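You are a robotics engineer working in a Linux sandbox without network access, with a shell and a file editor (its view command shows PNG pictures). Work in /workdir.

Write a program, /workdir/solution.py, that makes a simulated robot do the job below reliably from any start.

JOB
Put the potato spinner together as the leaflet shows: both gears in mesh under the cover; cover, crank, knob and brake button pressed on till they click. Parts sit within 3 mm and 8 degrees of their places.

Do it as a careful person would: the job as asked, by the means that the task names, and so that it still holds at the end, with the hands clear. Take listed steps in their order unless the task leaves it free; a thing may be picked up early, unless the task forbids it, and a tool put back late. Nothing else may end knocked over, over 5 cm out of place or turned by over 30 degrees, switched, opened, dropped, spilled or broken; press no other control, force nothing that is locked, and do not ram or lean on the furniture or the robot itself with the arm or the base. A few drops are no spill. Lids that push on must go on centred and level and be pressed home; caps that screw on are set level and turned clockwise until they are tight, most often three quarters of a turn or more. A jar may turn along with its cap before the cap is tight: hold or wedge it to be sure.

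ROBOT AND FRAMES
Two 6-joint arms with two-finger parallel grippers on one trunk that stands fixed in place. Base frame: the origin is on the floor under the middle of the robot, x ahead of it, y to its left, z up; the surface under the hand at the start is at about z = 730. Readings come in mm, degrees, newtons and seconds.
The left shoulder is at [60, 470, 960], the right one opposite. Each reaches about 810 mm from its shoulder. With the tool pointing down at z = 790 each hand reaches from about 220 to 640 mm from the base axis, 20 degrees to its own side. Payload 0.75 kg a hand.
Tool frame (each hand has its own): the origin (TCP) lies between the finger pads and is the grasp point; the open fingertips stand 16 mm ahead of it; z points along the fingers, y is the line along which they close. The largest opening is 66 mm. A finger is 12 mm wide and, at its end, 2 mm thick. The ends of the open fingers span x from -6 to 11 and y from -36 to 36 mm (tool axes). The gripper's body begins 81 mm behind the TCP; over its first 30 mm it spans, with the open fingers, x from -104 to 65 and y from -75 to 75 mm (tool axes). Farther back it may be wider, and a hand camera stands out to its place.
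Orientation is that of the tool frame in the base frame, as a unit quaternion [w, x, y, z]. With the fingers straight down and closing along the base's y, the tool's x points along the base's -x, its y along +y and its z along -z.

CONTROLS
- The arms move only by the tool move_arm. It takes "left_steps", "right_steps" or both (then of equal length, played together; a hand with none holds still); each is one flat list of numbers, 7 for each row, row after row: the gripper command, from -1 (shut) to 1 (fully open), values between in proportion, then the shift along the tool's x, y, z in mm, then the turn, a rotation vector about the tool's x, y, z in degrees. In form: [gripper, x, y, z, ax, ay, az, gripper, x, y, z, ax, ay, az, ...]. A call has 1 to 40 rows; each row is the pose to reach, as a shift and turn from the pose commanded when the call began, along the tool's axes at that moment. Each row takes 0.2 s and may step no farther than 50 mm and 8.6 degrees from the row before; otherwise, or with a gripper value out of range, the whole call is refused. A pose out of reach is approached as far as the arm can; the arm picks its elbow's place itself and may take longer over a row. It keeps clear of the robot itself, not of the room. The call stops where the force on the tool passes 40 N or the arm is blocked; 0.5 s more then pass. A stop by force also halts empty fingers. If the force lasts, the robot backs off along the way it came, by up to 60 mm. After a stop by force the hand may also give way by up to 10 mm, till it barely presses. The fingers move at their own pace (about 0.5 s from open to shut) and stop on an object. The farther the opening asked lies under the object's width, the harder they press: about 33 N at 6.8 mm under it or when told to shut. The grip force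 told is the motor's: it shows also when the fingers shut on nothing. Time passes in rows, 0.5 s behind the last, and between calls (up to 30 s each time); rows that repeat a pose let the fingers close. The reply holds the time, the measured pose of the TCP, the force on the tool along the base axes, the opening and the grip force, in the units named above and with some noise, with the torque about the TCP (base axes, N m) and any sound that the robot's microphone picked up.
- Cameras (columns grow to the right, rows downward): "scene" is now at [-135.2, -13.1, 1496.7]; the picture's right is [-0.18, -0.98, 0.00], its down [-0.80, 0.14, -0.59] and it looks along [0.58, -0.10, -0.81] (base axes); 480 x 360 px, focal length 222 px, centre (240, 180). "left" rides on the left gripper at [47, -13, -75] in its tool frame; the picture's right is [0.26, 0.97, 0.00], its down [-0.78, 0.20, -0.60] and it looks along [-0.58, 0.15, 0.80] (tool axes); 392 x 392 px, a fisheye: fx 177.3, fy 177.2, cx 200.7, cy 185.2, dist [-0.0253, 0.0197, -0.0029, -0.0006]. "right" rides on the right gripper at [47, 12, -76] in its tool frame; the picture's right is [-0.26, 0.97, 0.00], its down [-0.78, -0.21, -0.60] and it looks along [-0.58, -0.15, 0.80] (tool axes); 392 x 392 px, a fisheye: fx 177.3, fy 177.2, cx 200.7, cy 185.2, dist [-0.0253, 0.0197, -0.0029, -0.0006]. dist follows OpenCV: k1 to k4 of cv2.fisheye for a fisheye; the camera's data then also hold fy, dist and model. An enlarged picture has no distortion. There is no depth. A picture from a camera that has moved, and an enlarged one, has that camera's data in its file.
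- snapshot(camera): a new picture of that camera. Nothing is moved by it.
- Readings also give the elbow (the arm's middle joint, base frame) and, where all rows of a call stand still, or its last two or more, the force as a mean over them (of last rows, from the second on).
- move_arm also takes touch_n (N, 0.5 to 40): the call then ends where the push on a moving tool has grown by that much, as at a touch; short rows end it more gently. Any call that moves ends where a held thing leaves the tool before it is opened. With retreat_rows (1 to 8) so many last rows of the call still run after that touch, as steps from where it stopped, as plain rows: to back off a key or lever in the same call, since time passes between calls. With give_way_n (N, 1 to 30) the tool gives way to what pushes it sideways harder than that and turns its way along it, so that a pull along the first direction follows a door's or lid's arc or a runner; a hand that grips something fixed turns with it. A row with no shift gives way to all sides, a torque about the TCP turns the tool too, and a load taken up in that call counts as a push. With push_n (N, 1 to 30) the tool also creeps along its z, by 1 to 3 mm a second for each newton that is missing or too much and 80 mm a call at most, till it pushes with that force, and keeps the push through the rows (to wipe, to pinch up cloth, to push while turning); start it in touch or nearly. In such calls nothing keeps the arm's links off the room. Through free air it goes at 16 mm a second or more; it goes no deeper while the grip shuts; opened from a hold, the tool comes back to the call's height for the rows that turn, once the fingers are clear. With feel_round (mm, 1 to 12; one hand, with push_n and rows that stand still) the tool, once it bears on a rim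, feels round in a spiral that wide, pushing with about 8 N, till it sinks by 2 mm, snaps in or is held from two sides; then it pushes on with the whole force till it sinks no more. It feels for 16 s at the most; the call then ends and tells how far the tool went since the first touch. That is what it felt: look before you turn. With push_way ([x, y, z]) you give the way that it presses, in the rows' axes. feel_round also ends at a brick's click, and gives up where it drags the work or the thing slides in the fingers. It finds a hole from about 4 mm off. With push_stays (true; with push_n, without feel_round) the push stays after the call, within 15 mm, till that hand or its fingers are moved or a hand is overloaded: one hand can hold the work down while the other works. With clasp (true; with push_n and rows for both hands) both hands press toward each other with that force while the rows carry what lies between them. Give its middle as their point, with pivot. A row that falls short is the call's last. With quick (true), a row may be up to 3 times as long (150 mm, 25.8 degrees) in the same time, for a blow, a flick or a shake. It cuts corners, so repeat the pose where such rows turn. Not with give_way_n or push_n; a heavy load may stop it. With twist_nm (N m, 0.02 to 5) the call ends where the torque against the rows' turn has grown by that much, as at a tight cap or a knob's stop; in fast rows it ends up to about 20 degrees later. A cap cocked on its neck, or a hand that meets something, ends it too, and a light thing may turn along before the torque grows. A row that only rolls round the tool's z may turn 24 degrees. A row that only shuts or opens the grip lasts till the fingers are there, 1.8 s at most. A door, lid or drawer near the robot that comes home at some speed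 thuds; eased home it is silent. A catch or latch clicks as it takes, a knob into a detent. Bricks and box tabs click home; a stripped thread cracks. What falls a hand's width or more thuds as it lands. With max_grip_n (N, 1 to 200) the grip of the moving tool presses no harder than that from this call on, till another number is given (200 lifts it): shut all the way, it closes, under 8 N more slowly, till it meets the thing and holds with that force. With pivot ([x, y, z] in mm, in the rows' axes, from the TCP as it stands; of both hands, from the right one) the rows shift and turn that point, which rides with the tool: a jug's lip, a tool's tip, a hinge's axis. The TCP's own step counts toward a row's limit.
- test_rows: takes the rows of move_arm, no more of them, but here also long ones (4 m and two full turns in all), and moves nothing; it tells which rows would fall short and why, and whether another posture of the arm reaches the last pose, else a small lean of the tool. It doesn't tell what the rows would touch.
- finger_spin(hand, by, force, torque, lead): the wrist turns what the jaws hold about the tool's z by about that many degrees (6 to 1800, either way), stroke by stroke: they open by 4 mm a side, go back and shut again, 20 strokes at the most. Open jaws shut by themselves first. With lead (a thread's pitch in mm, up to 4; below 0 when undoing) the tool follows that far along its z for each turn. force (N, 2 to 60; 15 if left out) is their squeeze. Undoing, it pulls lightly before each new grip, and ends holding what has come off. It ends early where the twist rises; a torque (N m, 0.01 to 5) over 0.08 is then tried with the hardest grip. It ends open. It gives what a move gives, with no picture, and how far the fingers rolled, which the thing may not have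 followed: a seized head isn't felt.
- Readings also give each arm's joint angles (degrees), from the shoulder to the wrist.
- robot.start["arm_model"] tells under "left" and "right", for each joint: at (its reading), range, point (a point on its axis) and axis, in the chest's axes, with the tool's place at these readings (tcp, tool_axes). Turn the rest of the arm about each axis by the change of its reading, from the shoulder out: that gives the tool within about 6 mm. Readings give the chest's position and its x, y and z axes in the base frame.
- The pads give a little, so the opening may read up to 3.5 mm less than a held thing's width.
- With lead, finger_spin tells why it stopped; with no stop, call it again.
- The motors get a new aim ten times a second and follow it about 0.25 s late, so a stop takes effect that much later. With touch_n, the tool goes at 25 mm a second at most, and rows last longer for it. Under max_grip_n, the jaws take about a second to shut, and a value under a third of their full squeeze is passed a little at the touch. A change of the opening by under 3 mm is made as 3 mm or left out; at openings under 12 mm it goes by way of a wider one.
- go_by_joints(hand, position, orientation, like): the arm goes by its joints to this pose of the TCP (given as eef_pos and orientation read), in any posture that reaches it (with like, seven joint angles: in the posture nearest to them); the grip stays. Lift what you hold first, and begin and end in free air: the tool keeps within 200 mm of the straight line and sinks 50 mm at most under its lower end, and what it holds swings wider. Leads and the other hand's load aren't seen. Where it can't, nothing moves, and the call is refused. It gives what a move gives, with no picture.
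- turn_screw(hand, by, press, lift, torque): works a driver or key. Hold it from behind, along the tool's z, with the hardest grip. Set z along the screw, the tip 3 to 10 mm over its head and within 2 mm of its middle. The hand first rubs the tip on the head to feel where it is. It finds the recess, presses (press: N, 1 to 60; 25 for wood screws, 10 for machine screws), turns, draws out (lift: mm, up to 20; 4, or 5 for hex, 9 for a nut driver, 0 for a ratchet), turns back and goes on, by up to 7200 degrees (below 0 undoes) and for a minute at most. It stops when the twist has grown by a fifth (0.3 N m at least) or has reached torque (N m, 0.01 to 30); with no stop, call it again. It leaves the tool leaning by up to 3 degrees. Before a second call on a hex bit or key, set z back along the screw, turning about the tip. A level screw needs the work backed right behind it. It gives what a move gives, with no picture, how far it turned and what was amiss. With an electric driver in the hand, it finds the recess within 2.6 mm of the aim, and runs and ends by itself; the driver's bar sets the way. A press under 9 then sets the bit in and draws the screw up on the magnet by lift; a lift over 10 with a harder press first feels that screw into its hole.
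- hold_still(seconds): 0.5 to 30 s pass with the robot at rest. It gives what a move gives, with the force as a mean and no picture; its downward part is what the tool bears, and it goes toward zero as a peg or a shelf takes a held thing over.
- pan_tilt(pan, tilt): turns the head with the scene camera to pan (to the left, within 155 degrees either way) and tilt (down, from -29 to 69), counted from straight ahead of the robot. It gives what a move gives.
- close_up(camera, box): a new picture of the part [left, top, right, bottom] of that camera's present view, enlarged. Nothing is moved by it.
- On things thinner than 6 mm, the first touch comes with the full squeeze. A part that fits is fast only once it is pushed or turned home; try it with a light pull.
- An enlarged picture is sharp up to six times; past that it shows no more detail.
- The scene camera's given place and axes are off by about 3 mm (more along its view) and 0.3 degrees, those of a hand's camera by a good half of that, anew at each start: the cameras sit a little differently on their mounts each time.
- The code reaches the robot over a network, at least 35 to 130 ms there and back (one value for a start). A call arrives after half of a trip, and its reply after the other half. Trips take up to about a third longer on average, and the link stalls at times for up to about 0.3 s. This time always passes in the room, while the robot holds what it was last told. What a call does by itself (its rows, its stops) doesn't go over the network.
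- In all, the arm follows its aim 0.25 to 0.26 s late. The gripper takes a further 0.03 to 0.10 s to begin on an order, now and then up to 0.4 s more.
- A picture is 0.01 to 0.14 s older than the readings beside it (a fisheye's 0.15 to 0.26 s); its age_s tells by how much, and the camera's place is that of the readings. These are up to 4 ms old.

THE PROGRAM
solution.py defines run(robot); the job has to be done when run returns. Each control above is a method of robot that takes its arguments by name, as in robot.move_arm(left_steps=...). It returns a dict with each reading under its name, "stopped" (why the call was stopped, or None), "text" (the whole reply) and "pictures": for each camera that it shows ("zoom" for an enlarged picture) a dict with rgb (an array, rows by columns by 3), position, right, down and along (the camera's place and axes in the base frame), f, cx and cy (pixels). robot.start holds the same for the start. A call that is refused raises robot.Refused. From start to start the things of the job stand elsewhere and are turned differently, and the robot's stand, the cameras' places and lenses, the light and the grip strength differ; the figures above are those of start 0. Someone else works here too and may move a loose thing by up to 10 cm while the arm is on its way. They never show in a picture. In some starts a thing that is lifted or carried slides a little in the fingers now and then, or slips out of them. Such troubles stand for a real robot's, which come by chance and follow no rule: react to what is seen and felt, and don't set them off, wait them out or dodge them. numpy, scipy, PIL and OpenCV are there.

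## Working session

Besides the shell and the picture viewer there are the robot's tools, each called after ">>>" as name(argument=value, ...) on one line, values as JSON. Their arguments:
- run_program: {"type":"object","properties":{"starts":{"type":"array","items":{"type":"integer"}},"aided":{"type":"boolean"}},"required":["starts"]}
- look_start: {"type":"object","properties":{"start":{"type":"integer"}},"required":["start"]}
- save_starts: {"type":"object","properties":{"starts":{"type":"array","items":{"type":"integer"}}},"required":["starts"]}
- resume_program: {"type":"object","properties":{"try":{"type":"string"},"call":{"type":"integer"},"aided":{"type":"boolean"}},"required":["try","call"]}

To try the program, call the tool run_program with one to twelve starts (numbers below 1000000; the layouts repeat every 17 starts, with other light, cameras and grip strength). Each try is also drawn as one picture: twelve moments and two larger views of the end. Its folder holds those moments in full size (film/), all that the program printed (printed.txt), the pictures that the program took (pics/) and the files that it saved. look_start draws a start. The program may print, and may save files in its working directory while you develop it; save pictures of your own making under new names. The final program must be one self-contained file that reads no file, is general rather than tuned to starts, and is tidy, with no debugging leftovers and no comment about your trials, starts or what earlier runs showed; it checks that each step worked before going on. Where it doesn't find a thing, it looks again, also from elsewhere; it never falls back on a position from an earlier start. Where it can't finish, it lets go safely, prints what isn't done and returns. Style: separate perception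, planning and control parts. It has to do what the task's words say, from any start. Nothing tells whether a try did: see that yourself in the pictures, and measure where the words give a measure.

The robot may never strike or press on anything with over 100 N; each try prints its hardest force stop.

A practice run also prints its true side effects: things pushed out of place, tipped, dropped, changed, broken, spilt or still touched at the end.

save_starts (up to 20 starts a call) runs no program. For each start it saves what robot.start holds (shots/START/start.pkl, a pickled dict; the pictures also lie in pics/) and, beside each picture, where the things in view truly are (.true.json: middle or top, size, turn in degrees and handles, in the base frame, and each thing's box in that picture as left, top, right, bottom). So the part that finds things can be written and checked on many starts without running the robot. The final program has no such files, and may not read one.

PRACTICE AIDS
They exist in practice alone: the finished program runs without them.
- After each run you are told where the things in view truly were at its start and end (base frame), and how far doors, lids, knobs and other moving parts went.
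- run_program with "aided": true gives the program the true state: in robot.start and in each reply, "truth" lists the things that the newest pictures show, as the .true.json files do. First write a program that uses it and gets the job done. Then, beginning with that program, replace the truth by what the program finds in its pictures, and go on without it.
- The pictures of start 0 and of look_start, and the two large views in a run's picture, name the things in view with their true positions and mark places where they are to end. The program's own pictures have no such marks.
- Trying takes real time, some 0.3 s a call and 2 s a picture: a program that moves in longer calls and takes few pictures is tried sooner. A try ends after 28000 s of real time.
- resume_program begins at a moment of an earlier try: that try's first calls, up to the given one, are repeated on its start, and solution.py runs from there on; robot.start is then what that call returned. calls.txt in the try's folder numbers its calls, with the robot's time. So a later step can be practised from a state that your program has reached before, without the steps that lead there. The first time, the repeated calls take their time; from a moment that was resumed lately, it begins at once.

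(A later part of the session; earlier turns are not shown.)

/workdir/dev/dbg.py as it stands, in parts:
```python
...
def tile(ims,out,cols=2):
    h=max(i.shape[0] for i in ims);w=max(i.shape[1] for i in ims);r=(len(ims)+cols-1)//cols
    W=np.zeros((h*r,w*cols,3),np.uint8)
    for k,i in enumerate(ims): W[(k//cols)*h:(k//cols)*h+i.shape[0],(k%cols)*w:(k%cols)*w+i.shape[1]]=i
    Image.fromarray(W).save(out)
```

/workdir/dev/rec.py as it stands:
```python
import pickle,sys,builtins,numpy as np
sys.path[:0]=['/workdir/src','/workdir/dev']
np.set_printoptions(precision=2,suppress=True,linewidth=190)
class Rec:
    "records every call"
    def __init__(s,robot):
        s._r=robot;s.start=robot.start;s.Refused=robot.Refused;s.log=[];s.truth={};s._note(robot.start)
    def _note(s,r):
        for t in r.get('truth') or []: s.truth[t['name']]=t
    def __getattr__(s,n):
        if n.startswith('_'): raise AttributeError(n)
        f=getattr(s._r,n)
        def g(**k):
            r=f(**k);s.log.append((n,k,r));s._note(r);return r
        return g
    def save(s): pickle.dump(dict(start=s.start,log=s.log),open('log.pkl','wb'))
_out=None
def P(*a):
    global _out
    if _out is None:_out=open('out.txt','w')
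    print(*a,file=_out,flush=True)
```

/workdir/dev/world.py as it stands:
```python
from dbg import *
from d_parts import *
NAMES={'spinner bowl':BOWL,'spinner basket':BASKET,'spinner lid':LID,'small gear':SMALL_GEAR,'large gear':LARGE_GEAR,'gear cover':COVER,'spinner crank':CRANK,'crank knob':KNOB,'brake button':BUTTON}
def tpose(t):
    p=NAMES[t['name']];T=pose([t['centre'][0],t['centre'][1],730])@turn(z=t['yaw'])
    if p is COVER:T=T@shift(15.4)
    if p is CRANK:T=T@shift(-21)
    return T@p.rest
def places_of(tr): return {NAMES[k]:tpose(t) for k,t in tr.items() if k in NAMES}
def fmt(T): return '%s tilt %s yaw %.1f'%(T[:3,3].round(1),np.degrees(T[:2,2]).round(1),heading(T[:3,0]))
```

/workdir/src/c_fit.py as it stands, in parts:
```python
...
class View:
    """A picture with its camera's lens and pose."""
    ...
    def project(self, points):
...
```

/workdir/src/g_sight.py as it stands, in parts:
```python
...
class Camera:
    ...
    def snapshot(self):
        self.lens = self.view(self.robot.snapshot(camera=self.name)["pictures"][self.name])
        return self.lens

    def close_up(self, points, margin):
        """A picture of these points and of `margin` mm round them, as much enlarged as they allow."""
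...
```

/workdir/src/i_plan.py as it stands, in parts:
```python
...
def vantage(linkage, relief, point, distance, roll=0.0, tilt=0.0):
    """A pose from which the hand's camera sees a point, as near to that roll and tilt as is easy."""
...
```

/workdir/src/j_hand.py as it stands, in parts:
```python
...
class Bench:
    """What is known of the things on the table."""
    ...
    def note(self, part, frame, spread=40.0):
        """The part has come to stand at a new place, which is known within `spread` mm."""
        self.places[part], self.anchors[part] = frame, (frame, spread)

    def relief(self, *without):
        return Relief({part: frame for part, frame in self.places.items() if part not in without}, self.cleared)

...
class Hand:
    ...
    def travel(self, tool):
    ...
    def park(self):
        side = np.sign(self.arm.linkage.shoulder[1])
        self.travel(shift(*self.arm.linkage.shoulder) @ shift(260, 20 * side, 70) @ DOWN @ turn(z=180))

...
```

View /workdir/pics/a.png

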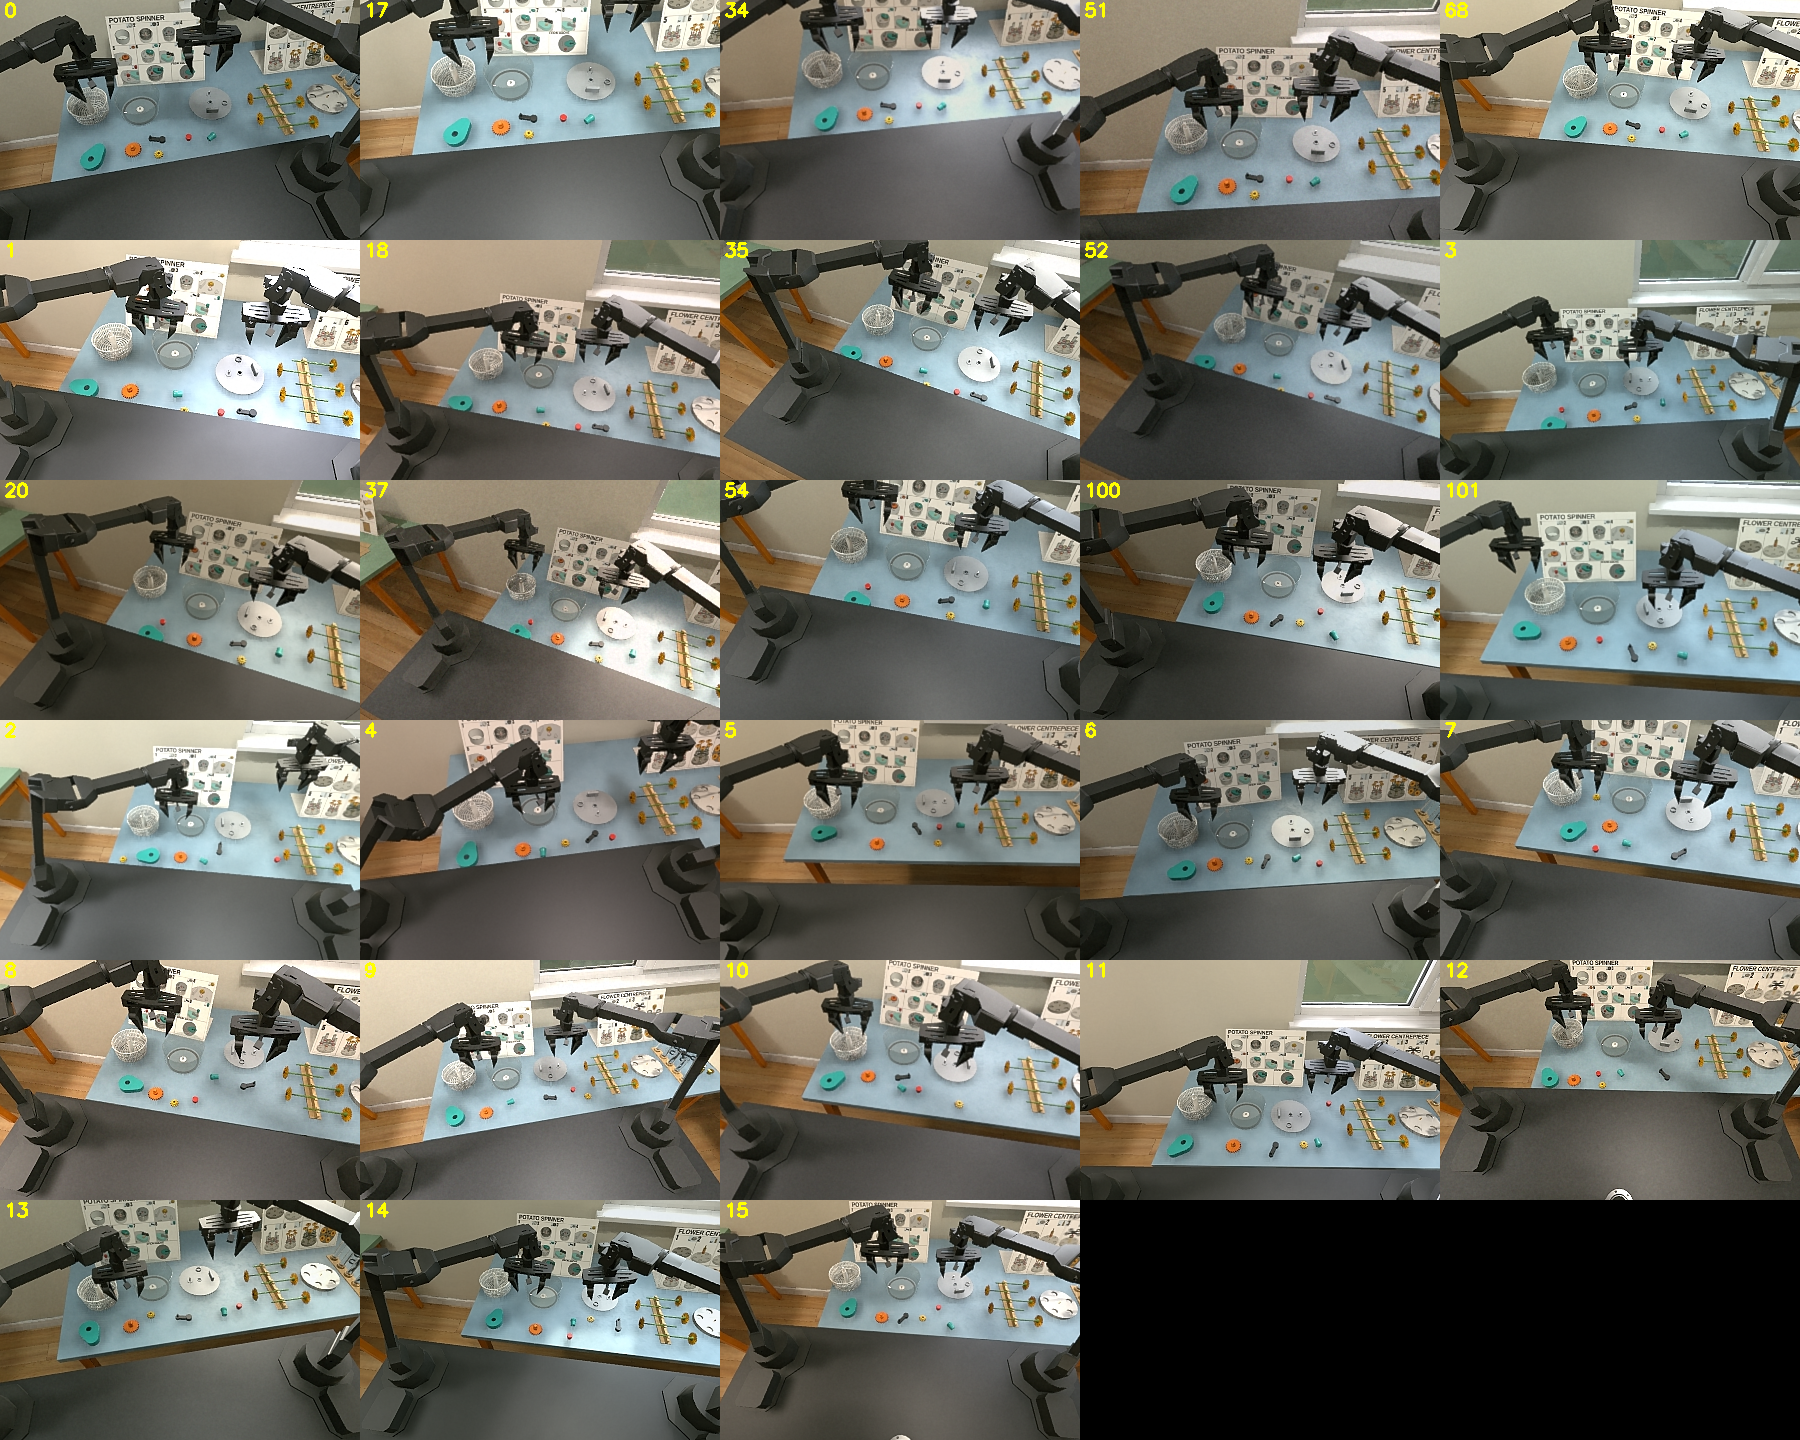

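```bash
cd /workdir && cat > solution.py <<'E'
import sys; sys.path.insert(0,'/workdir/dev')
from ex import *
import pickle
def run(robot):
    R=Rec(robot);B=Bench();B.cleared=np.array([[230,-330,0],[230,430,0],[520,430,0],[520,-330,0.]])
    H={s:Hand(R,s,B) for s in('left','right')}
    for h in H.values():h.park()
    snap=R.snapshot(camera='scene')['pictures']['scene'];v=View(snap)
    px=v.project(np.array([[x,y,z] for x in(190,740) for y in(-470,520) for z in(730,850)],float))
    lo=np.maximum(np.floor(px.min(0)),0);hi=px.max(0);tiles=[]
    for x in np.arange(lo[0],hi[0],80):
        for y in np.arange(lo[1],hi[1],60):
            x_=min(x,400);y_=min(y,300)
            tiles.append(((x_,y_),R.close_up(camera='scene',box=[float(x_),float(y_),float(x_+80),float(y_+60)])['pictures']['zoom']))
    for p,T in places_of(R.truth).items():
        if p in(BOWL,BASKET,LID):B.note(p,T)
    sweep=[]
    for s,sg in(('left',1),('right',-1)):
        h=H[s]
        for pt in((270,300*sg,730),(270,80*sg,730)):
            T=vantage(h.arm.linkage,B.relief(),pt,170)
            h.travel(T);p=R.snapshot(camera=s)['pictures'][s];sweep.append((s,h.arm.tool,h.arm.gap,p))
        h.park()
    pickle.dump(dict(start=R.start,snap=snap,tiles=tiles,sweep=sweep,truth=R.truth),open('survey.pkl','wb'))
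E
```

```text
(no output)
```

>>> run_program(starts=[18,20,21,22,24,26,27,28,30,31,34,52], aided=true)

```text
start 18: the program ran to its end; ended at 73 s after 35 calls; force stops 0; side effects: none; picture: runs/028_start18/film.png
truly, at the start (base frame, mm): spinner bowl middle [471.0, 127.0, 777.0], turned -173.0 degrees; spinner basket middle [466.0, 387.0, 782.0], turned -101.0 degrees; spinner lid middle [415.0, -139.0, 749.0], turned 107.0 degrees; small gear middle [221.0, 50.0, 738.0], turned 173.0 degrees; large gear middle [269.0, 260.0, 747.0], turned 61.0 degrees; gear cover middle [247.0, 430.0, 742.0], turned -96.0 degrees; spinner crank middle [254.0, -166.0, 744.0], turned 90.0 degrees; crank knob middle [282.0, 84.0, 743.0], turned -81.0 degrees; brake button middle [236.0, -77.0, 742.0], turned 115.0 degrees; yellow silk gerbera middle [335.0, -362.0, 759.0], turned 106.0 degrees; yellow silk gerbera middle [445.0, -362.0, 759.0], turned 106.0 degrees; spinner leaflet middle [691.0, 171.0, 863.0], turned -91.0 degrees; wooden flower rest middle [390.0, -392.0, 746.0], turned -90.0 degrees
truly, at the end (base frame, mm): spinner bowl middle [471.0, 127.0, 777.0], turned -173.0 degrees; spinner basket middle [466.0, 387.0, 782.0], turned -101.0 degrees; spinner lid middle [415.0, -139.0, 749.0], turned 107.0 degrees; small gear middle [221.0, 50.0, 738.0], turned 173.0 degrees; large gear middle [269.0, 260.0, 747.0], turned 61.0 degrees; gear cover middle [247.0, 430.0, 742.0], turned -96.0 degrees; spinner crank middle [254.0, -166.0, 744.0], turned 90.0 degrees; crank knob middle [282.0, 84.0, 743.0], turned -81.0 degrees; brake button middle [236.0, -77.0, 742.0], turned 115.0 degrees; yellow silk gerbera middle [280.0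, -422.0, 759.0], turned -74.0 degrees; yellow silk gerbera middle [390.0, -422.0, 759.0], turned -74.0 degrees; wooden flower rest middle [390.0, -392.0, 746.0], turned -90.0 degrees; yellow silk gerbera middle [500.0, -422.0, 759.0], turned -74.0 degrees; yellow silk gerbera middle [335.0, -362.0, 759.0], turned 106.0 degrees; marble foot middle [400.0, -635.0, 745.0], turned 0.0 degrees; yellow silk gerbera middle [445.0, -362.0, 759.0], turned 106.0 degrees

start 20: the program ran to its end; ended at 72 s after 35 calls; force stops 0; side effects: none; picture: runs/028_start20/film.png
truly, at the start (base frame, mm): spinner bowl middle [452.0, 112.0, 777.0], turned 102.0 degrees; spinner basket middle [487.0, 378.0, 782.0], turned 125.0 degrees; spinner lid middle [462.0, -144.0, 749.0], turned -96.0 degrees; small gear middle [247.0, -98.0, 738.0], turned -44.0 degrees; large gear middle [273.0, 96.0, 747.0], turned 93.0 degrees; gear cover middle [231.0, 267.0, 742.0], turned 86.0 degrees; spinner crank middle [310.0, -76.0, 744.0], turned 109.0 degrees; crank knob middle [321.0, -231.0, 743.0], turned -9.0 degrees; brake button middle [305.0, 246.0, 742.0], turned 177.0 degrees; yellow silk gerbera middle [335.0, -412.0, 759.0], turned 106.0 degrees; yellow silk gerbera middle [445.0, -412.0, 759.0], turned 106.0 degrees; spinner leaflet middle [715.0, 68.0, 863.0], turned -91.0 degrees; wooden flower rest middle [390.0, -442.0, 746.0], turned -90.0 degrees
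truly, at the end (base frame, mm): spinner bowl middle [452.0, 112.0, 777.0], turned 102.0 degrees; spinner basket middle [487.0, 378.0, 782.0], turned 125.0 degrees; spinner lid middle [462.0, -144.0, 749.0], turned -96.0 degrees; small gear middle [247.0, -98.0, 738.0], turned -44.0 degrees; large gear middle [273.0, 96.0, 747.0], turned 93.0 degrees; gear cover middle [231.0, 267.0, 742.0], turned 86.0 degrees; spinner crank middle [310.0, -76.0, 744.0], turned 109.0 degrees; crank knob middle [321.0, -231.0, 743.0], turned -9.0 degrees; brake button middle [305.0, 246.0, 742.0], turned 177.0 degrees; yellow silk gerbera middle [280.0, -472.0, 759.0], turned -74.0 degrees; yellow silk gerbera middle [390.0, -472.0, 759.0], turned -74.0 degrees; wooden flower rest middle [390.0, -442.0, 746.0], turned -90.0 degrees; yellow silk gerbera middle [335.0, -412.0, 759.0], turned 106.0 degrees; yellow silk gerbera middle [500.0, -472.0, 759.0], turned -74.0 degrees; yellow silk gerbera middle [445.0, -412.0, 759.0], turned 106.0 degrees; marble foot middle [400.0, -685.0, 745.0], turned 0.0 degrees

start 21: the program ran to its end; ended at 71 s after 38 calls; force stops 0; side effects: none; picture: runs/028_start21/film.png
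truly, at the start (base frame, mm): spinner bowl middle [449.0, -75.0, 777.0], turned -64.0 degrees; spinner basket middle [463.0, 185.0, 782.0], turned -162.0 degrees; spinner lid middle [435.0, -322.0, 749.0], turned 178.0 degrees; small gear middle [273.0, -161.0, 738.0], turned 72.0 degrees; large gear middle [269.0, 7.0, 747.0], turned -157.0 degrees; gear cover middle [271.0, 213.0, 742.0], turned 167.0 degrees; spinner crank middle [287.0, -270.0, 744.0], turned 127.0 degrees; crank knob middle [243.0, -68.0, 743.0], turned 174.0 degrees; brake button middle [270.0, -347.0, 742.0], turned 46.0 degrees; yellow silk gerbera middle [335.0, -562.0, 759.0], turned 106.0 degrees; yellow silk gerbera middle [445.0, -562.0, 759.0], turned 106.0 degrees; wooden flower rest middle [390.0, -592.0, 746.0], turned -90.0 degrees; yellow silk gerbera middle [280.0, -622.0, 759.0], turned -74.0 degrees; yellow silk gerbera middle [390.0, -622.0, 759.0], turned -74.0 degrees; yellow silk gerbera middle [500.0, -622.0, 759.0], turned -74.0 degrees; spinner leaflet middle [705.0, -9.0, 863.0], turned -91.0 degrees
truly, at the end (base frame, mm): spinner bowl middle [449.0, -75.0, 777.0], turned -64.0 degrees; spinner basket middle [463.0, 185.0, 782.0], turned -162.0 degrees; spinner lid middle [435.0, -322.0, 749.0], turned 178.0 degrees; small gear middle [273.0, -161.0, 738.0], turned 72.0 degrees; large gear middle [269.0, 7.0, 747.0], turned -157.0 degrees; gear cover middle [271.0, 213.0, 742.0], turned 167.0 degrees; spinner crank middle [287.0, -270.0, 744.0], turned 127.0 degrees; crank knob middle [243.0, -68.0, 743.0], turned 174.0 degrees; brake button middle [270.0, -347.0, 742.0], turned 46.0 degrees; yellow silk gerbera middle [335.0, -562.0, 759.0], turned 106.0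 degrees; yellow silk gerbera middle [445.0, -562.0, 759.0], turned 106.0 degrees; wooden flower rest middle [390.0, -592.0, 746.0], turned -90.0 degrees; yellow silk gerbera middle [280.0, -622.0, 759.0], turned -74.0 degrees; yellow silk gerbera middle [390.0, -622.0, 759.0], turned -74.0 degrees; yellow silk gerbera middle [500.0, -622.0, 759.0], turned -74.0 degrees

start 22: the program ran to its end; ended at 71 s after 31 calls; force stops 0; side effects: none; picture: runs/028_start22/film.png
truly, at the start (base frame, mm): spinner bowl middle [596.0, 103.0, 777.0], turned -89.0 degrees; spinner basket middle [615.0, 367.0, 782.0], turned -10.0 degrees; spinner lid middle [654.0, -156.0, 749.0], turned -90.0 degrees; small gear middle [414.0, -150.0, 738.0], turned 76.0 degrees; large gear middle [406.0, 105.0, 747.0], turned 157.0 degrees; gear cover middle [454.0, 336.0, 742.0], turned 100.0 degrees; spinner crank middle [490.0, -65.0, 744.0], turned -153.0 degrees; crank knob middle [510.0, -258.0, 743.0], turned -93.0 degrees; brake button middle [497.0, -162.0, 742.0], turned -177.0 degrees; yellow silk gerbera middle [485.0, -412.0, 759.0], turned 106.0 degrees; yellow silk gerbera middle [595.0, -412.0, 759.0], turned 106.0 degrees
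truly, at the end (base frame, mm): spinner bowl middle [596.0, 103.0, 777.0], turned -89.0 degrees; spinner basket middle [615.0, 367.0, 782.0], turned -10.0 degrees; spinner lid middle [654.0, -156.0, 749.0], turned -90.0 degrees; small gear middle [414.0, -150.0, 738.0], turned 76.0 degrees; large gear middle [406.0, 105.0, 747.0], turned 157.0 degrees; gear cover middle [454.0, 336.0, 742.0], turned 100.0 degrees; spinner crank middle [490.0, -65.0, 744.0], turned -153.0 degrees; crank knob middle [510.0, -258.0, 743.0], turned -93.0 degrees; brake button middle [497.0, -162.0, 742.0], turned -177.0 degrees; yellow silk gerbera middle [430.0, -472.0, 759.0], turned -74.0 degrees; yellow silk gerbera middle [485.0, -412.0, 759.0], turned 106.0 degrees; yellow silk gerbera middle [540.0, -472.0, 759.0], turned -74.0 degrees; wooden flower rest middle [540.0, -442.0, 746.0], turned -90.0 degrees; yellow silk gerbera middle [595.0, -412.0, 759.0], turned 106.0 degrees; marble foot middle [550.0, -685.0, 745.0], turned 0.0 degrees; yellow silk gerbera middle [650.0, -472.0, 759.0], turned -74.0 degrees

start 24: the program ran to its end; ended at 74 s after 35 calls; force stops 0; side effects: none; picture: runs/028_start24/film.png
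truly, at the start (base frame, mm): spinner bowl middle [578.0, 76.0, 777.0], turned -86.0 degrees; spinner basket middle [573.0, 362.0, 782.0], turned -93.0 degrees; spinner lid middle [540.0, -177.0, 749.0], turned -168.0 degrees; small gear middle [569.0, 219.0, 738.0], turned 133.0 degrees; large gear middle [422.0, 133.0, 747.0], turned -178.0 degrees; gear cover middle [374.0, 268.0, 742.0], turned 130.0 degrees; spinner crank middle [334.0, -143.0, 744.0], turned -52.0 degrees; crank knob middle [348.0, 55.0, 743.0], turned -95.0 degrees; brake button middle [304.0, 166.0, 742.0], turned 21.0 degrees; yellow silk gerbera middle [435.0, -412.0, 759.0], turned 106.0 degrees; yellow silk gerbera middle [545.0, -412.0, 759.0], turned 106.0 degrees
truly, at the end (base frame, mm): spinner bowl middle [578.0, 76.0, 777.0], turned -86.0 degrees; spinner basket middle [573.0, 362.0, 782.0], turned -93.0 degrees; spinner lid middle [540.0, -177.0, 749.0], turned -168.0 degrees; small gear middle [569.0, 219.0, 738.0], turned 133.0 degrees; large gear middle [422.0, 133.0, 747.0], turned -178.0 degrees; gear cover middle [374.0, 268.0, 742.0], turned 130.0 degrees; spinner crank middle [334.0, -143.0, 744.0], turned -52.0 degrees; crank knob middle [348.0, 55.0, 743.0], turned -95.0 degrees; brake button middle [304.0, 166.0, 742.0], turned 21.0 degrees; yellow silk gerbera middle [380.0, -472.0, 759.0], turned -74.0 degrees; yellow silk gerbera middle [490.0, -472.0, 759.0], turned -74.0 degrees; yellow silk gerbera middle [435.0, -412.0, 759.0], turned 106.0 degrees; wooden flower rest middle [490.0, -442.0, 746.0], turned -90.0 degrees; yellow silk gerbera middle [545.0, -412.0, 759.0], turned 106.0 degrees; yellow silk gerbera middle [600.0, -472.0, 759.0], turned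 -74.0 degrees; marble foot middle [500.0, -685.0, 745.0], turned 0.0 degrees

start 26: the program ran to its end; ended at 74 s after 35 calls; force stops 0; side effects: none; picture: runs/028_start26/film.png
truly, at the start (base frame, mm): spinner bowl middle [507.0, 53.0, 777.0], turned -19.0 degrees; spinner basket middle [542.0, 286.0, 782.0], turned -88.0 degrees; spinner lid middle [531.0, -196.0, 749.0], turned -91.0 degrees; small gear middle [314.0, -341.0, 738.0], turned -12.0 degrees; large gear middle [313.0, 159.0, 747.0], turned -49.0 degrees; gear cover middle [321.0, 302.0, 742.0], turned -151.0 degrees; spinner crank middle [340.0, -154.0, 744.0], turned -105.0 degrees; crank knob middle [348.0, 42.0, 743.0], turned 100.0 degrees; brake button middle [362.0, -277.0, 742.0], turned -96.0 degrees; yellow silk gerbera middle [385.0, -462.0, 759.0], turned 106.0 degrees; yellow silk gerbera middle [495.0, -462.0, 759.0], turned 106.0 degrees; wooden flower rest middle [440.0, -492.0, 746.0], turned -90.0 degrees
truly, at the end (base frame, mm): spinner bowl middle [507.0, 53.0, 777.0], turned -19.0 degrees; spinner basket middle [542.0, 286.0, 782.0], turned -88.0 degrees; spinner lid middle [531.0, -196.0, 749.0], turned -91.0 degrees; small gear middle [314.0, -341.0, 738.0], turned -12.0 degrees; large gear middle [313.0, 159.0, 747.0], turned -49.0 degrees; gear cover middle [321.0, 302.0, 742.0], turned -151.0 degrees; spinner crank middle [340.0, -154.0, 744.0], turned -105.0 degrees; crank knob middle [348.0, 42.0, 743.0], turned 100.0 degrees; brake button middle [362.0, -277.0, 742.0], turned -96.0 degrees; yellow silk gerbera middle [330.0, -522.0, 759.0], turned -74.0 degrees; yellow silk gerbera middle [385.0, -462.0, 759.0], turned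 106.0 degrees; wooden flower rest middle [440.0, -492.0, 746.0], turned -90.0 degrees; yellow silk gerbera middle [440.0, -522.0, 759.0], turned -74.0 degrees; yellow silk gerbera middle [495.0, -462.0, 759.0], turned 106.0 degrees; yellow silk gerbera middle [550.0, -522.0, 759.0], turned -74.0 degrees; marble foot middle [450.0, -735.0, 745.0], turned 0.0 degrees

start 27: the program ran to its end; ended at 72 s after 35 calls; force stops 0; side effects: none; picture: runs/028_start27/film.png
truly, at the start (base frame, mm): spinner bowl middle [586.0, 109.0, 777.0], turned 85.0 degrees; spinner basket middle [566.0, 357.0, 782.0], turned 178.0 degrees; spinner lid middle [541.0, -123.0, 749.0], turned 93.0 degrees; small gear middle [342.0, -142.0, 738.0], turned -140.0 degrees; large gear middle [421.0, 239.0, 747.0], turned -109.0 degrees; gear cover middle [373.0, 375.0, 742.0], turned 136.0 degrees; spinner crank middle [438.0, 93.0, 744.0], turned -71.0 degrees; crank knob middle [379.0, 88.0, 743.0], turned 53.0 degrees; brake button middle [381.0, 19.0, 742.0], turned 7.0 degrees
truly, at the end (base frame, mm): spinner bowl middle [586.0, 109.0, 777.0], turned 85.0 degrees; spinner basket middle [566.0, 357.0, 782.0], turned 178.0 degrees; spinner lid middle [541.0, -123.0, 749.0], turned 93.0 degrees; small gear middle [342.0, -142.0, 738.0], turned -140.0 degrees; large gear middle [421.0, 239.0, 747.0], turned -109.0 degrees; gear cover middle [373.0, 375.0, 742.0], turned 136.0 degrees; spinner crank middle [438.0, 93.0, 744.0], turned -71.0 degrees; crank knob middle [379.0, 88.0, 743.0], turned 53.0 degrees; brake button middle [381.0, 19.0, 742.0], turned 7.0 degrees; yellow silk gerbera middle [380.0, -472.0, 759.0], turned -74.0 degrees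; yellow silk gerbera middle [490.0, -472.0, 759.0], turned -74.0 degrees; yellow silk gerbera middle [435.0, -412.0, 759.0], turned 106.0 degrees; wooden flower rest middle [490.0, -442.0, 746.0], turned -90.0 degrees; yellow silk gerbera middle [545.0, -412.0, 759.0], turned 106.0 degrees; yellow silk gerbera middle [600.0, -472.0, 759.0], turned -74.0 degrees; marble foot middle [500.0, -685.0, 745.0], turned 0.0 degrees

start 28: the program ran to its end; ended at 70 s after 31 calls; force stops 0; side effects: none; picture: runs/028_start28/film.png
truly, at the start (base frame, mm): spinner bowl middle [473.0, 71.0, 777.0], turned -92.0 degrees; spinner basket middle [515.0, 314.0, 782.0], turned -133.0 degrees; spinner lid middle [473.0, -141.0, 749.0], turned -92.0 degrees; small gear middle [321.0, -181.0, 738.0], turned 8.0 degrees; large gear middle [313.0, 114.0, 747.0], turned 143.0 degrees; gear cover middle [305.0, 332.0, 742.0], turned -44.0 degrees; spinner crank middle [298.0, -54.0, 744.0], turned 154.0 degrees; crank knob middle [328.0, -241.0, 743.0], turned 8.0 degrees; brake button middle [544.0, -338.0, 742.0], turned -100.0 degrees; yellow silk gerbera middle [385.0, -462.0, 759.0], turned 106.0 degrees; yellow silk gerbera middle [495.0, -462.0, 759.0], turned 106.0 degrees
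truly, at the end (base frame, mm): spinner bowl middle [473.0, 71.0, 777.0], turned -92.0 degrees; spinner basket middle [515.0, 314.0, 782.0], turned -133.0 degrees; spinner lid middle [473.0, -141.0, 749.0], turned -92.0 degrees; small gear middle [321.0, -181.0, 738.0], turned 8.0 degrees; large gear middle [313.0, 114.0, 747.0], turned 143.0 degrees; gear cover middle [305.0, 332.0, 742.0], turned -44.0 degrees; spinner crank middle [298.0, -54.0, 744.0], turned 154.0 degrees; crank knob middle [328.0, -241.0, 743.0], turned 8.0 degrees; brake button middle [544.0, -338.0, 742.0], turned -100.0 degrees; yellow silk gerbera middle [330.0, -522.0, 759.0], turned -74.0 degrees; yellow silk gerbera middle [385.0, -462.0, 759.0], turned 106.0 degrees; yellow silk gerbera middle [440.0, -522.0, 759.0], turned -74.0 degrees; wooden flower rest middle [440.0, -492.0, 746.0], turned -90.0 degrees; yellow silk gerbera middle [495.0, -462.0, 759.0], turned 106.0 degrees; yellow silk gerbera middle [550.0, -522.0, 759.0], turned -74.0 degrees; marble foot middle [450.0, -735.0, 745.0], turned 0.0 degrees

start 30: the program ran to its end; ended at 71 s after 38 calls; force stops 0; side effects: none; picture: runs/028_start30/film.png
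truly, at the start (base frame, mm): spinner bowl middle [572.0, -8.0, 777.0], turned -83.0 degrees; spinner basket middle [555.0, 221.0, 782.0], turned -102.0 degrees; spinner lid middle [577.0, -226.0, 749.0], turned 93.0 degrees; small gear middle [420.0, 15.0, 738.0], turned 101.0 degrees; large gear middle [378.0, 100.0, 747.0], turned -89.0 degrees; gear cover middle [367.0, 256.0, 742.0], turned 18.0 degrees; spinner crank middle [382.0, -116.0, 744.0], turned 78.0 degrees; crank knob middle [378.0, -287.0, 743.0], turned 174.0 degrees; brake button middle [395.0, -357.0, 742.0], turned -48.0 degrees; yellow silk gerbera middle [435.0, -512.0, 759.0], turned 106.0 degrees; yellow silk gerbera middle [545.0, -512.0, 759.0], turned 106.0 degrees; wooden flower rest middle [490.0, -542.0, 746.0], turned -90.0 degrees; yellow silk gerbera middle [490.0, -572.0, 759.0], turned -74.0 degrees; yellow silk gerbera middle [380.0, -572.0, 759.0], turned -74.0 degrees; yellow silk gerbera middle [600.0, -572.0, 759.0], turned -74.0 degrees
truly, at the end (base frame, mm): spinner bowl middle [572.0, -8.0, 777.0], turned -83.0 degrees; spinner basket middle [555.0, 221.0, 782.0], turned -102.0 degrees; spinner lid middle [577.0, -226.0, 749.0], turned 93.0 degrees; small gear middle [420.0, 15.0, 738.0], turned 101.0 degrees; large gear middle [378.0, 100.0, 747.0], turned -89.0 degrees; gear cover middle [367.0, 256.0, 742.0], turned 18.0 degrees; spinner crank middle [382.0, -116.0, 744.0], turned 78.0 degrees; crank knob middle [378.0, -287.0, 743.0], turned 174.0 degrees; brake button middle [395.0, -357.0, 742.0], turned -48.0 degrees; yellow silk gerbera middle [435.0, -512.0, 759.0], turned 106.0 degrees; yellow silk gerbera middle [380.0, -572.0, 759.0], turned -74.0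 degrees; wooden flower rest middle [490.0, -542.0, 746.0], turned -90.0 degrees; yellow silk gerbera middle [545.0, -512.0, 759.0], turned 106.0 degrees; yellow silk gerbera middle [490.0, -572.0, 759.0], turned -74.0 degrees; yellow silk gerbera middle [600.0, -572.0, 759.0], turned -74.0 degrees

start 31: the program ran to its end; ended at 72 s after 35 calls; force stops 0; side effects: none; picture: runs/028_start31/film.png
truly, at the start (base frame, mm): spinner bowl middle [558.0, 82.0, 777.0], turned -128.0 degrees; spinner basket middle [591.0, 338.0, 782.0], turned -161.0 degrees; spinner lid middle [593.0, -210.0, 749.0], turned -100.0 degrees; small gear middle [443.0, -162.0, 738.0], turned -163.0 degrees; large gear middle [352.0, 92.0, 747.0], turned 41.0 degrees; gear cover middle [382.0, 290.0, 742.0], turned 169.0 degrees; spinner crank middle [425.0, -290.0, 744.0], turned -5.0 degrees; crank knob middle [410.0, -79.0, 743.0], turned 179.0 degrees; brake button middle [328.0, -65.0, 742.0], turned -50.0 degrees; yellow silk gerbera middle [435.0, -462.0, 759.0], turned 106.0 degrees; yellow silk gerbera middle [545.0, -462.0, 759.0], turned 106.0 degrees
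truly, at the end (base frame, mm): spinner bowl middle [558.0, 82.0, 777.0], turned -128.0 degrees; spinner basket middle [591.0, 338.0, 782.0], turned -161.0 degrees; spinner lid middle [593.0, -210.0, 749.0], turned -100.0 degrees; small gear middle [443.0, -162.0, 738.0], turned -163.0 degrees; large gear middle [352.0, 92.0, 747.0], turned 41.0 degrees; gear cover middle [382.0, 290.0, 742.0], turned 169.0 degrees; spinner crank middle [425.0, -290.0, 744.0], turned -5.0 degrees; crank knob middle [410.0, -79.0, 743.0], turned 179.0 degrees; brake button middle [328.0, -65.0, 742.0], turned -50.0 degrees; yellow silk gerbera middle [380.0, -522.0, 759.0], turned -74.0 degrees; yellow silk gerbera middle [435.0, -462.0, 759.0], turned 106.0 degrees; yellow silk gerbera middle [490.0, -522.0, 759.0], turned -74.0 degrees; wooden flower rest middle [490.0, -492.0, 746.0], turned -90.0 degrees; yellow silk gerbera middle [545.0, -462.0, 759.0], turned 106.0 degrees; yellow silk gerbera middle [600.0, -522.0, 759.0], turned -74.0 degrees; marble foot middle [500.0, -735.0, 745.0], turned 0.0 degrees

start 34: the program ran to its end; ended at 71 s after 35 calls; force stops 0; side effects: none; picture: runs/028_start34/film.png
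truly, at the start (base frame, mm): spinner bowl middle [490.0, 43.0, 777.0], turned -91.0 degrees; spinner basket middle [523.0, 249.0, 782.0], turned 83.0 degrees; spinner lid middle [472.0, -266.0, 749.0], turned -7.0 degrees; small gear middle [261.0, -9.0, 738.0], turned 25.0 degrees; large gear middle [300.0, 86.0, 747.0], turned -168.0 degrees; gear cover middle [292.0, 228.0, 742.0], turned 146.0 degrees; spinner crank middle [327.0, -10.0, 744.0], turned 74.0 degrees; crank knob middle [297.0, -224.0, 743.0], turned 121.0 degrees; brake button middle [309.0, -133.0, 742.0], turned -158.0 degrees; yellow silk gerbera middle [335.0, -512.0, 759.0], turned 106.0 degrees; yellow silk gerbera middle [445.0, -512.0, 759.0], turned 106.0 degrees; spinner leaflet middle [730.0, -78.0, 863.0], turned -95.0 degrees; wooden flower rest middle [390.0, -542.0, 746.0], turned -90.0 degrees
truly, at the end (base frame, mm): spinner bowl middle [490.0, 43.0, 777.0], turned -91.0 degrees; spinner basket middle [523.0, 249.0, 782.0], turned 83.0 degrees; spinner lid middle [472.0, -266.0, 749.0], turned -7.0 degrees; small gear middle [261.0, -9.0, 738.0], turned 25.0 degrees; large gear middle [300.0, 86.0, 747.0], turned -168.0 degrees; gear cover middle [292.0, 228.0, 742.0], turned 146.0 degrees; spinner crank middle [327.0, -10.0, 744.0], turned 74.0 degrees; crank knob middle [297.0, -224.0, 743.0], turned 121.0 degrees; brake button middle [309.0, -133.0, 742.0], turned -158.0 degrees; yellow silk gerbera middle [335.0, -512.0, 759.0], turned 106.0 degrees; yellow silk gerbera middle [445.0, -512.0, 759.0], turned 106.0 degrees; wooden flower rest middle [390.0, -542.0, 746.0], turned -90.0 degrees; yellow silk gerbera middle [280.0, -572.0, 759.0], turned -74.0 degrees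; yellow silk gerbera middle [390.0, -572.0, 759.0], turned -74.0 degrees; yellow silk gerbera middle [500.0, -572.0, 759.0], turned -74.0 degrees; marble foot middle [400.0, -785.0, 745.0], turned 0.0 degrees

start 52: the program ran to its end; ended at 72 s after 35 calls; force stops 0; side effects: none; picture: runs/028_start52/film.png
truly, at the start (base frame, mm): spinner bowl middle [471.0, 127.0, 777.0], turned -173.0 degrees; spinner basket middle [466.0, 387.0, 782.0], turned -101.0 degrees; spinner lid middle [415.0, -139.0, 749.0], turned 107.0 degrees; small gear middle [221.0, 50.0, 738.0], turned 173.0 degrees; large gear middle [269.0, 261.0, 747.0], turned 61.0 degrees; gear cover middle [247.0, 430.0, 742.0], turned -96.0 degrees; spinner crank middle [254.0, -166.0, 744.0], turned 90.0 degrees; crank knob middle [282.0, 84.0, 743.0], turned -81.0 degrees; brake button middle [236.0, -77.0, 742.0], turned 115.0 degrees; yellow silk gerbera middle [335.0, -362.0, 759.0], turned 106.0 degrees; yellow silk gerbera middle [445.0, -362.0, 759.0], turned 106.0 degrees; spinner leaflet middle [691.0, 171.0, 863.0], turned -91.0 degrees; wooden flower rest middle [390.0, -392.0, 746.0], turned -90.0 degrees
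truly, at the end (base frame, mm): spinner bowl middle [471.0, 127.0, 777.0], turned -173.0 degrees; spinner basket middle [466.0, 387.0, 782.0], turned -101.0 degrees; spinner lid middle [415.0, -139.0, 749.0], turned 107.0 degrees; small gear middle [221.0, 50.0, 738.0], turned 173.0 degrees; large gear middle [269.0, 261.0, 747.0], turned 61.0 degrees; gear cover middle [247.0, 430.0, 742.0], turned -96.0 degrees; spinner crank middle [254.0, -166.0, 744.0], turned 90.0 degrees; crank knob middle [282.0, 84.0, 743.0], turned -81.0 degrees; brake button middle [236.0, -77.0, 742.0], turned 115.0 degrees; yellow silk gerbera middle [280.0, -422.0, 759.0], turned -74.0 degrees; yellow silk gerbera middle [390.0, -422.0, 759.0], turned -74.0 degrees; wooden flower rest middle [390.0, -392.0, 746.0], turned -90.0 degrees; yellow silk gerbera middle [500.0, -422.0, 759.0], turned -74.0 degrees; yellow silk gerbera middle [335.0, -362.0, 759.0], turned 106.0 degrees; marble foot middle [400.0, -635.0, 745.0], turned 0.0 degrees; yellow silk gerbera middle [445.0, -362.0, 759.0], turned 106.0 degrees
```

```bash
cd /workdir && ls -la --time-style=full-iso runs/028*/survey.pkl runs/028_start18/solution.py | awk '{print substr($7,1,8)}' | tr '\n' ' '; cat > dev/fake.py <<'E'
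from ex import *
import pickle,glob
class Fake:
    "scene camera served from a stored 6x mosaic"
    def __init__(s,n):
        s.d=d=pickle.load(open(glob.glob('/workdir/runs/028_start%d/survey.pkl'%n)[0],'rb'));s.start=d['start'];s.snap=d['snap'];s.pictures=0
        s.M=cv2.resize(s.snap['rgb'],None,fx=6,fy=6,interpolation=cv2.INTER_CUBIC)
        for (x,y),z in d['tiles']: s.M[int(y*6):int(y*6)+360,int(x*6):int(x*6)+480]=z['rgb']
        s.truth=places_of(d['truth'])
    def snapshot(s,camera): s.pictures+=1;return {'pictures':{'scene':s.snap}}
    def close_up(s,camera,box):
        s.pictures+=1;l,t,r,b=box;k=480/(r-l);p=dict(s.snap)
        A=np.array([[6/k,0,6*l+3/k-.5],[0,6/k,6*t+3/k-.5]]);M=cv2.GaussianBlur(s.M,(0,0),.8*np.sqrt((6/k)**2-1)) if k<5.9 else s.M
        p.update(rgb=cv2.warpAffine(M,A,(480,360),flags=cv2.INTER_CUBIC|cv2.WARP_INVERSE_MAP),f=p['f']*k,cx=(p['cx']-l)*k,cy=(p['cy']-t)*k);p.pop('fy',None)
        return {'pictures':{'zoom':p}}
STARTS=[18,20,21,22,24,26,27,28,30,31,34,52]
E
python - <<'E'
import sys; sys.path.insert(0,'dev')
from fake import *
ims=[]
for n in (18,20,52,21):
    F=Fake(n);v=View(F.snap);c=v.project(np.array([330,100,730.]));z=F.close_up('scene',[c[0]-96,c[1]-72,c[0]+96,c[1]+72])['pictures']['zoom']
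    ims.append(z['rgb'])
    for s,T,g,p in F.d['sweep'][:3]:ims.append(p['rgb'][::-1,::-1])
tile(ims,'pics/a.png',4)
E
```

```text
16:24:32 16:25:55 16:27:01 16:26:25 16:26:50 16:27:02 16:25:57 16:26:18 16:26:58 16:25:57 16:25:55 16:26:22 16:26:23 
```

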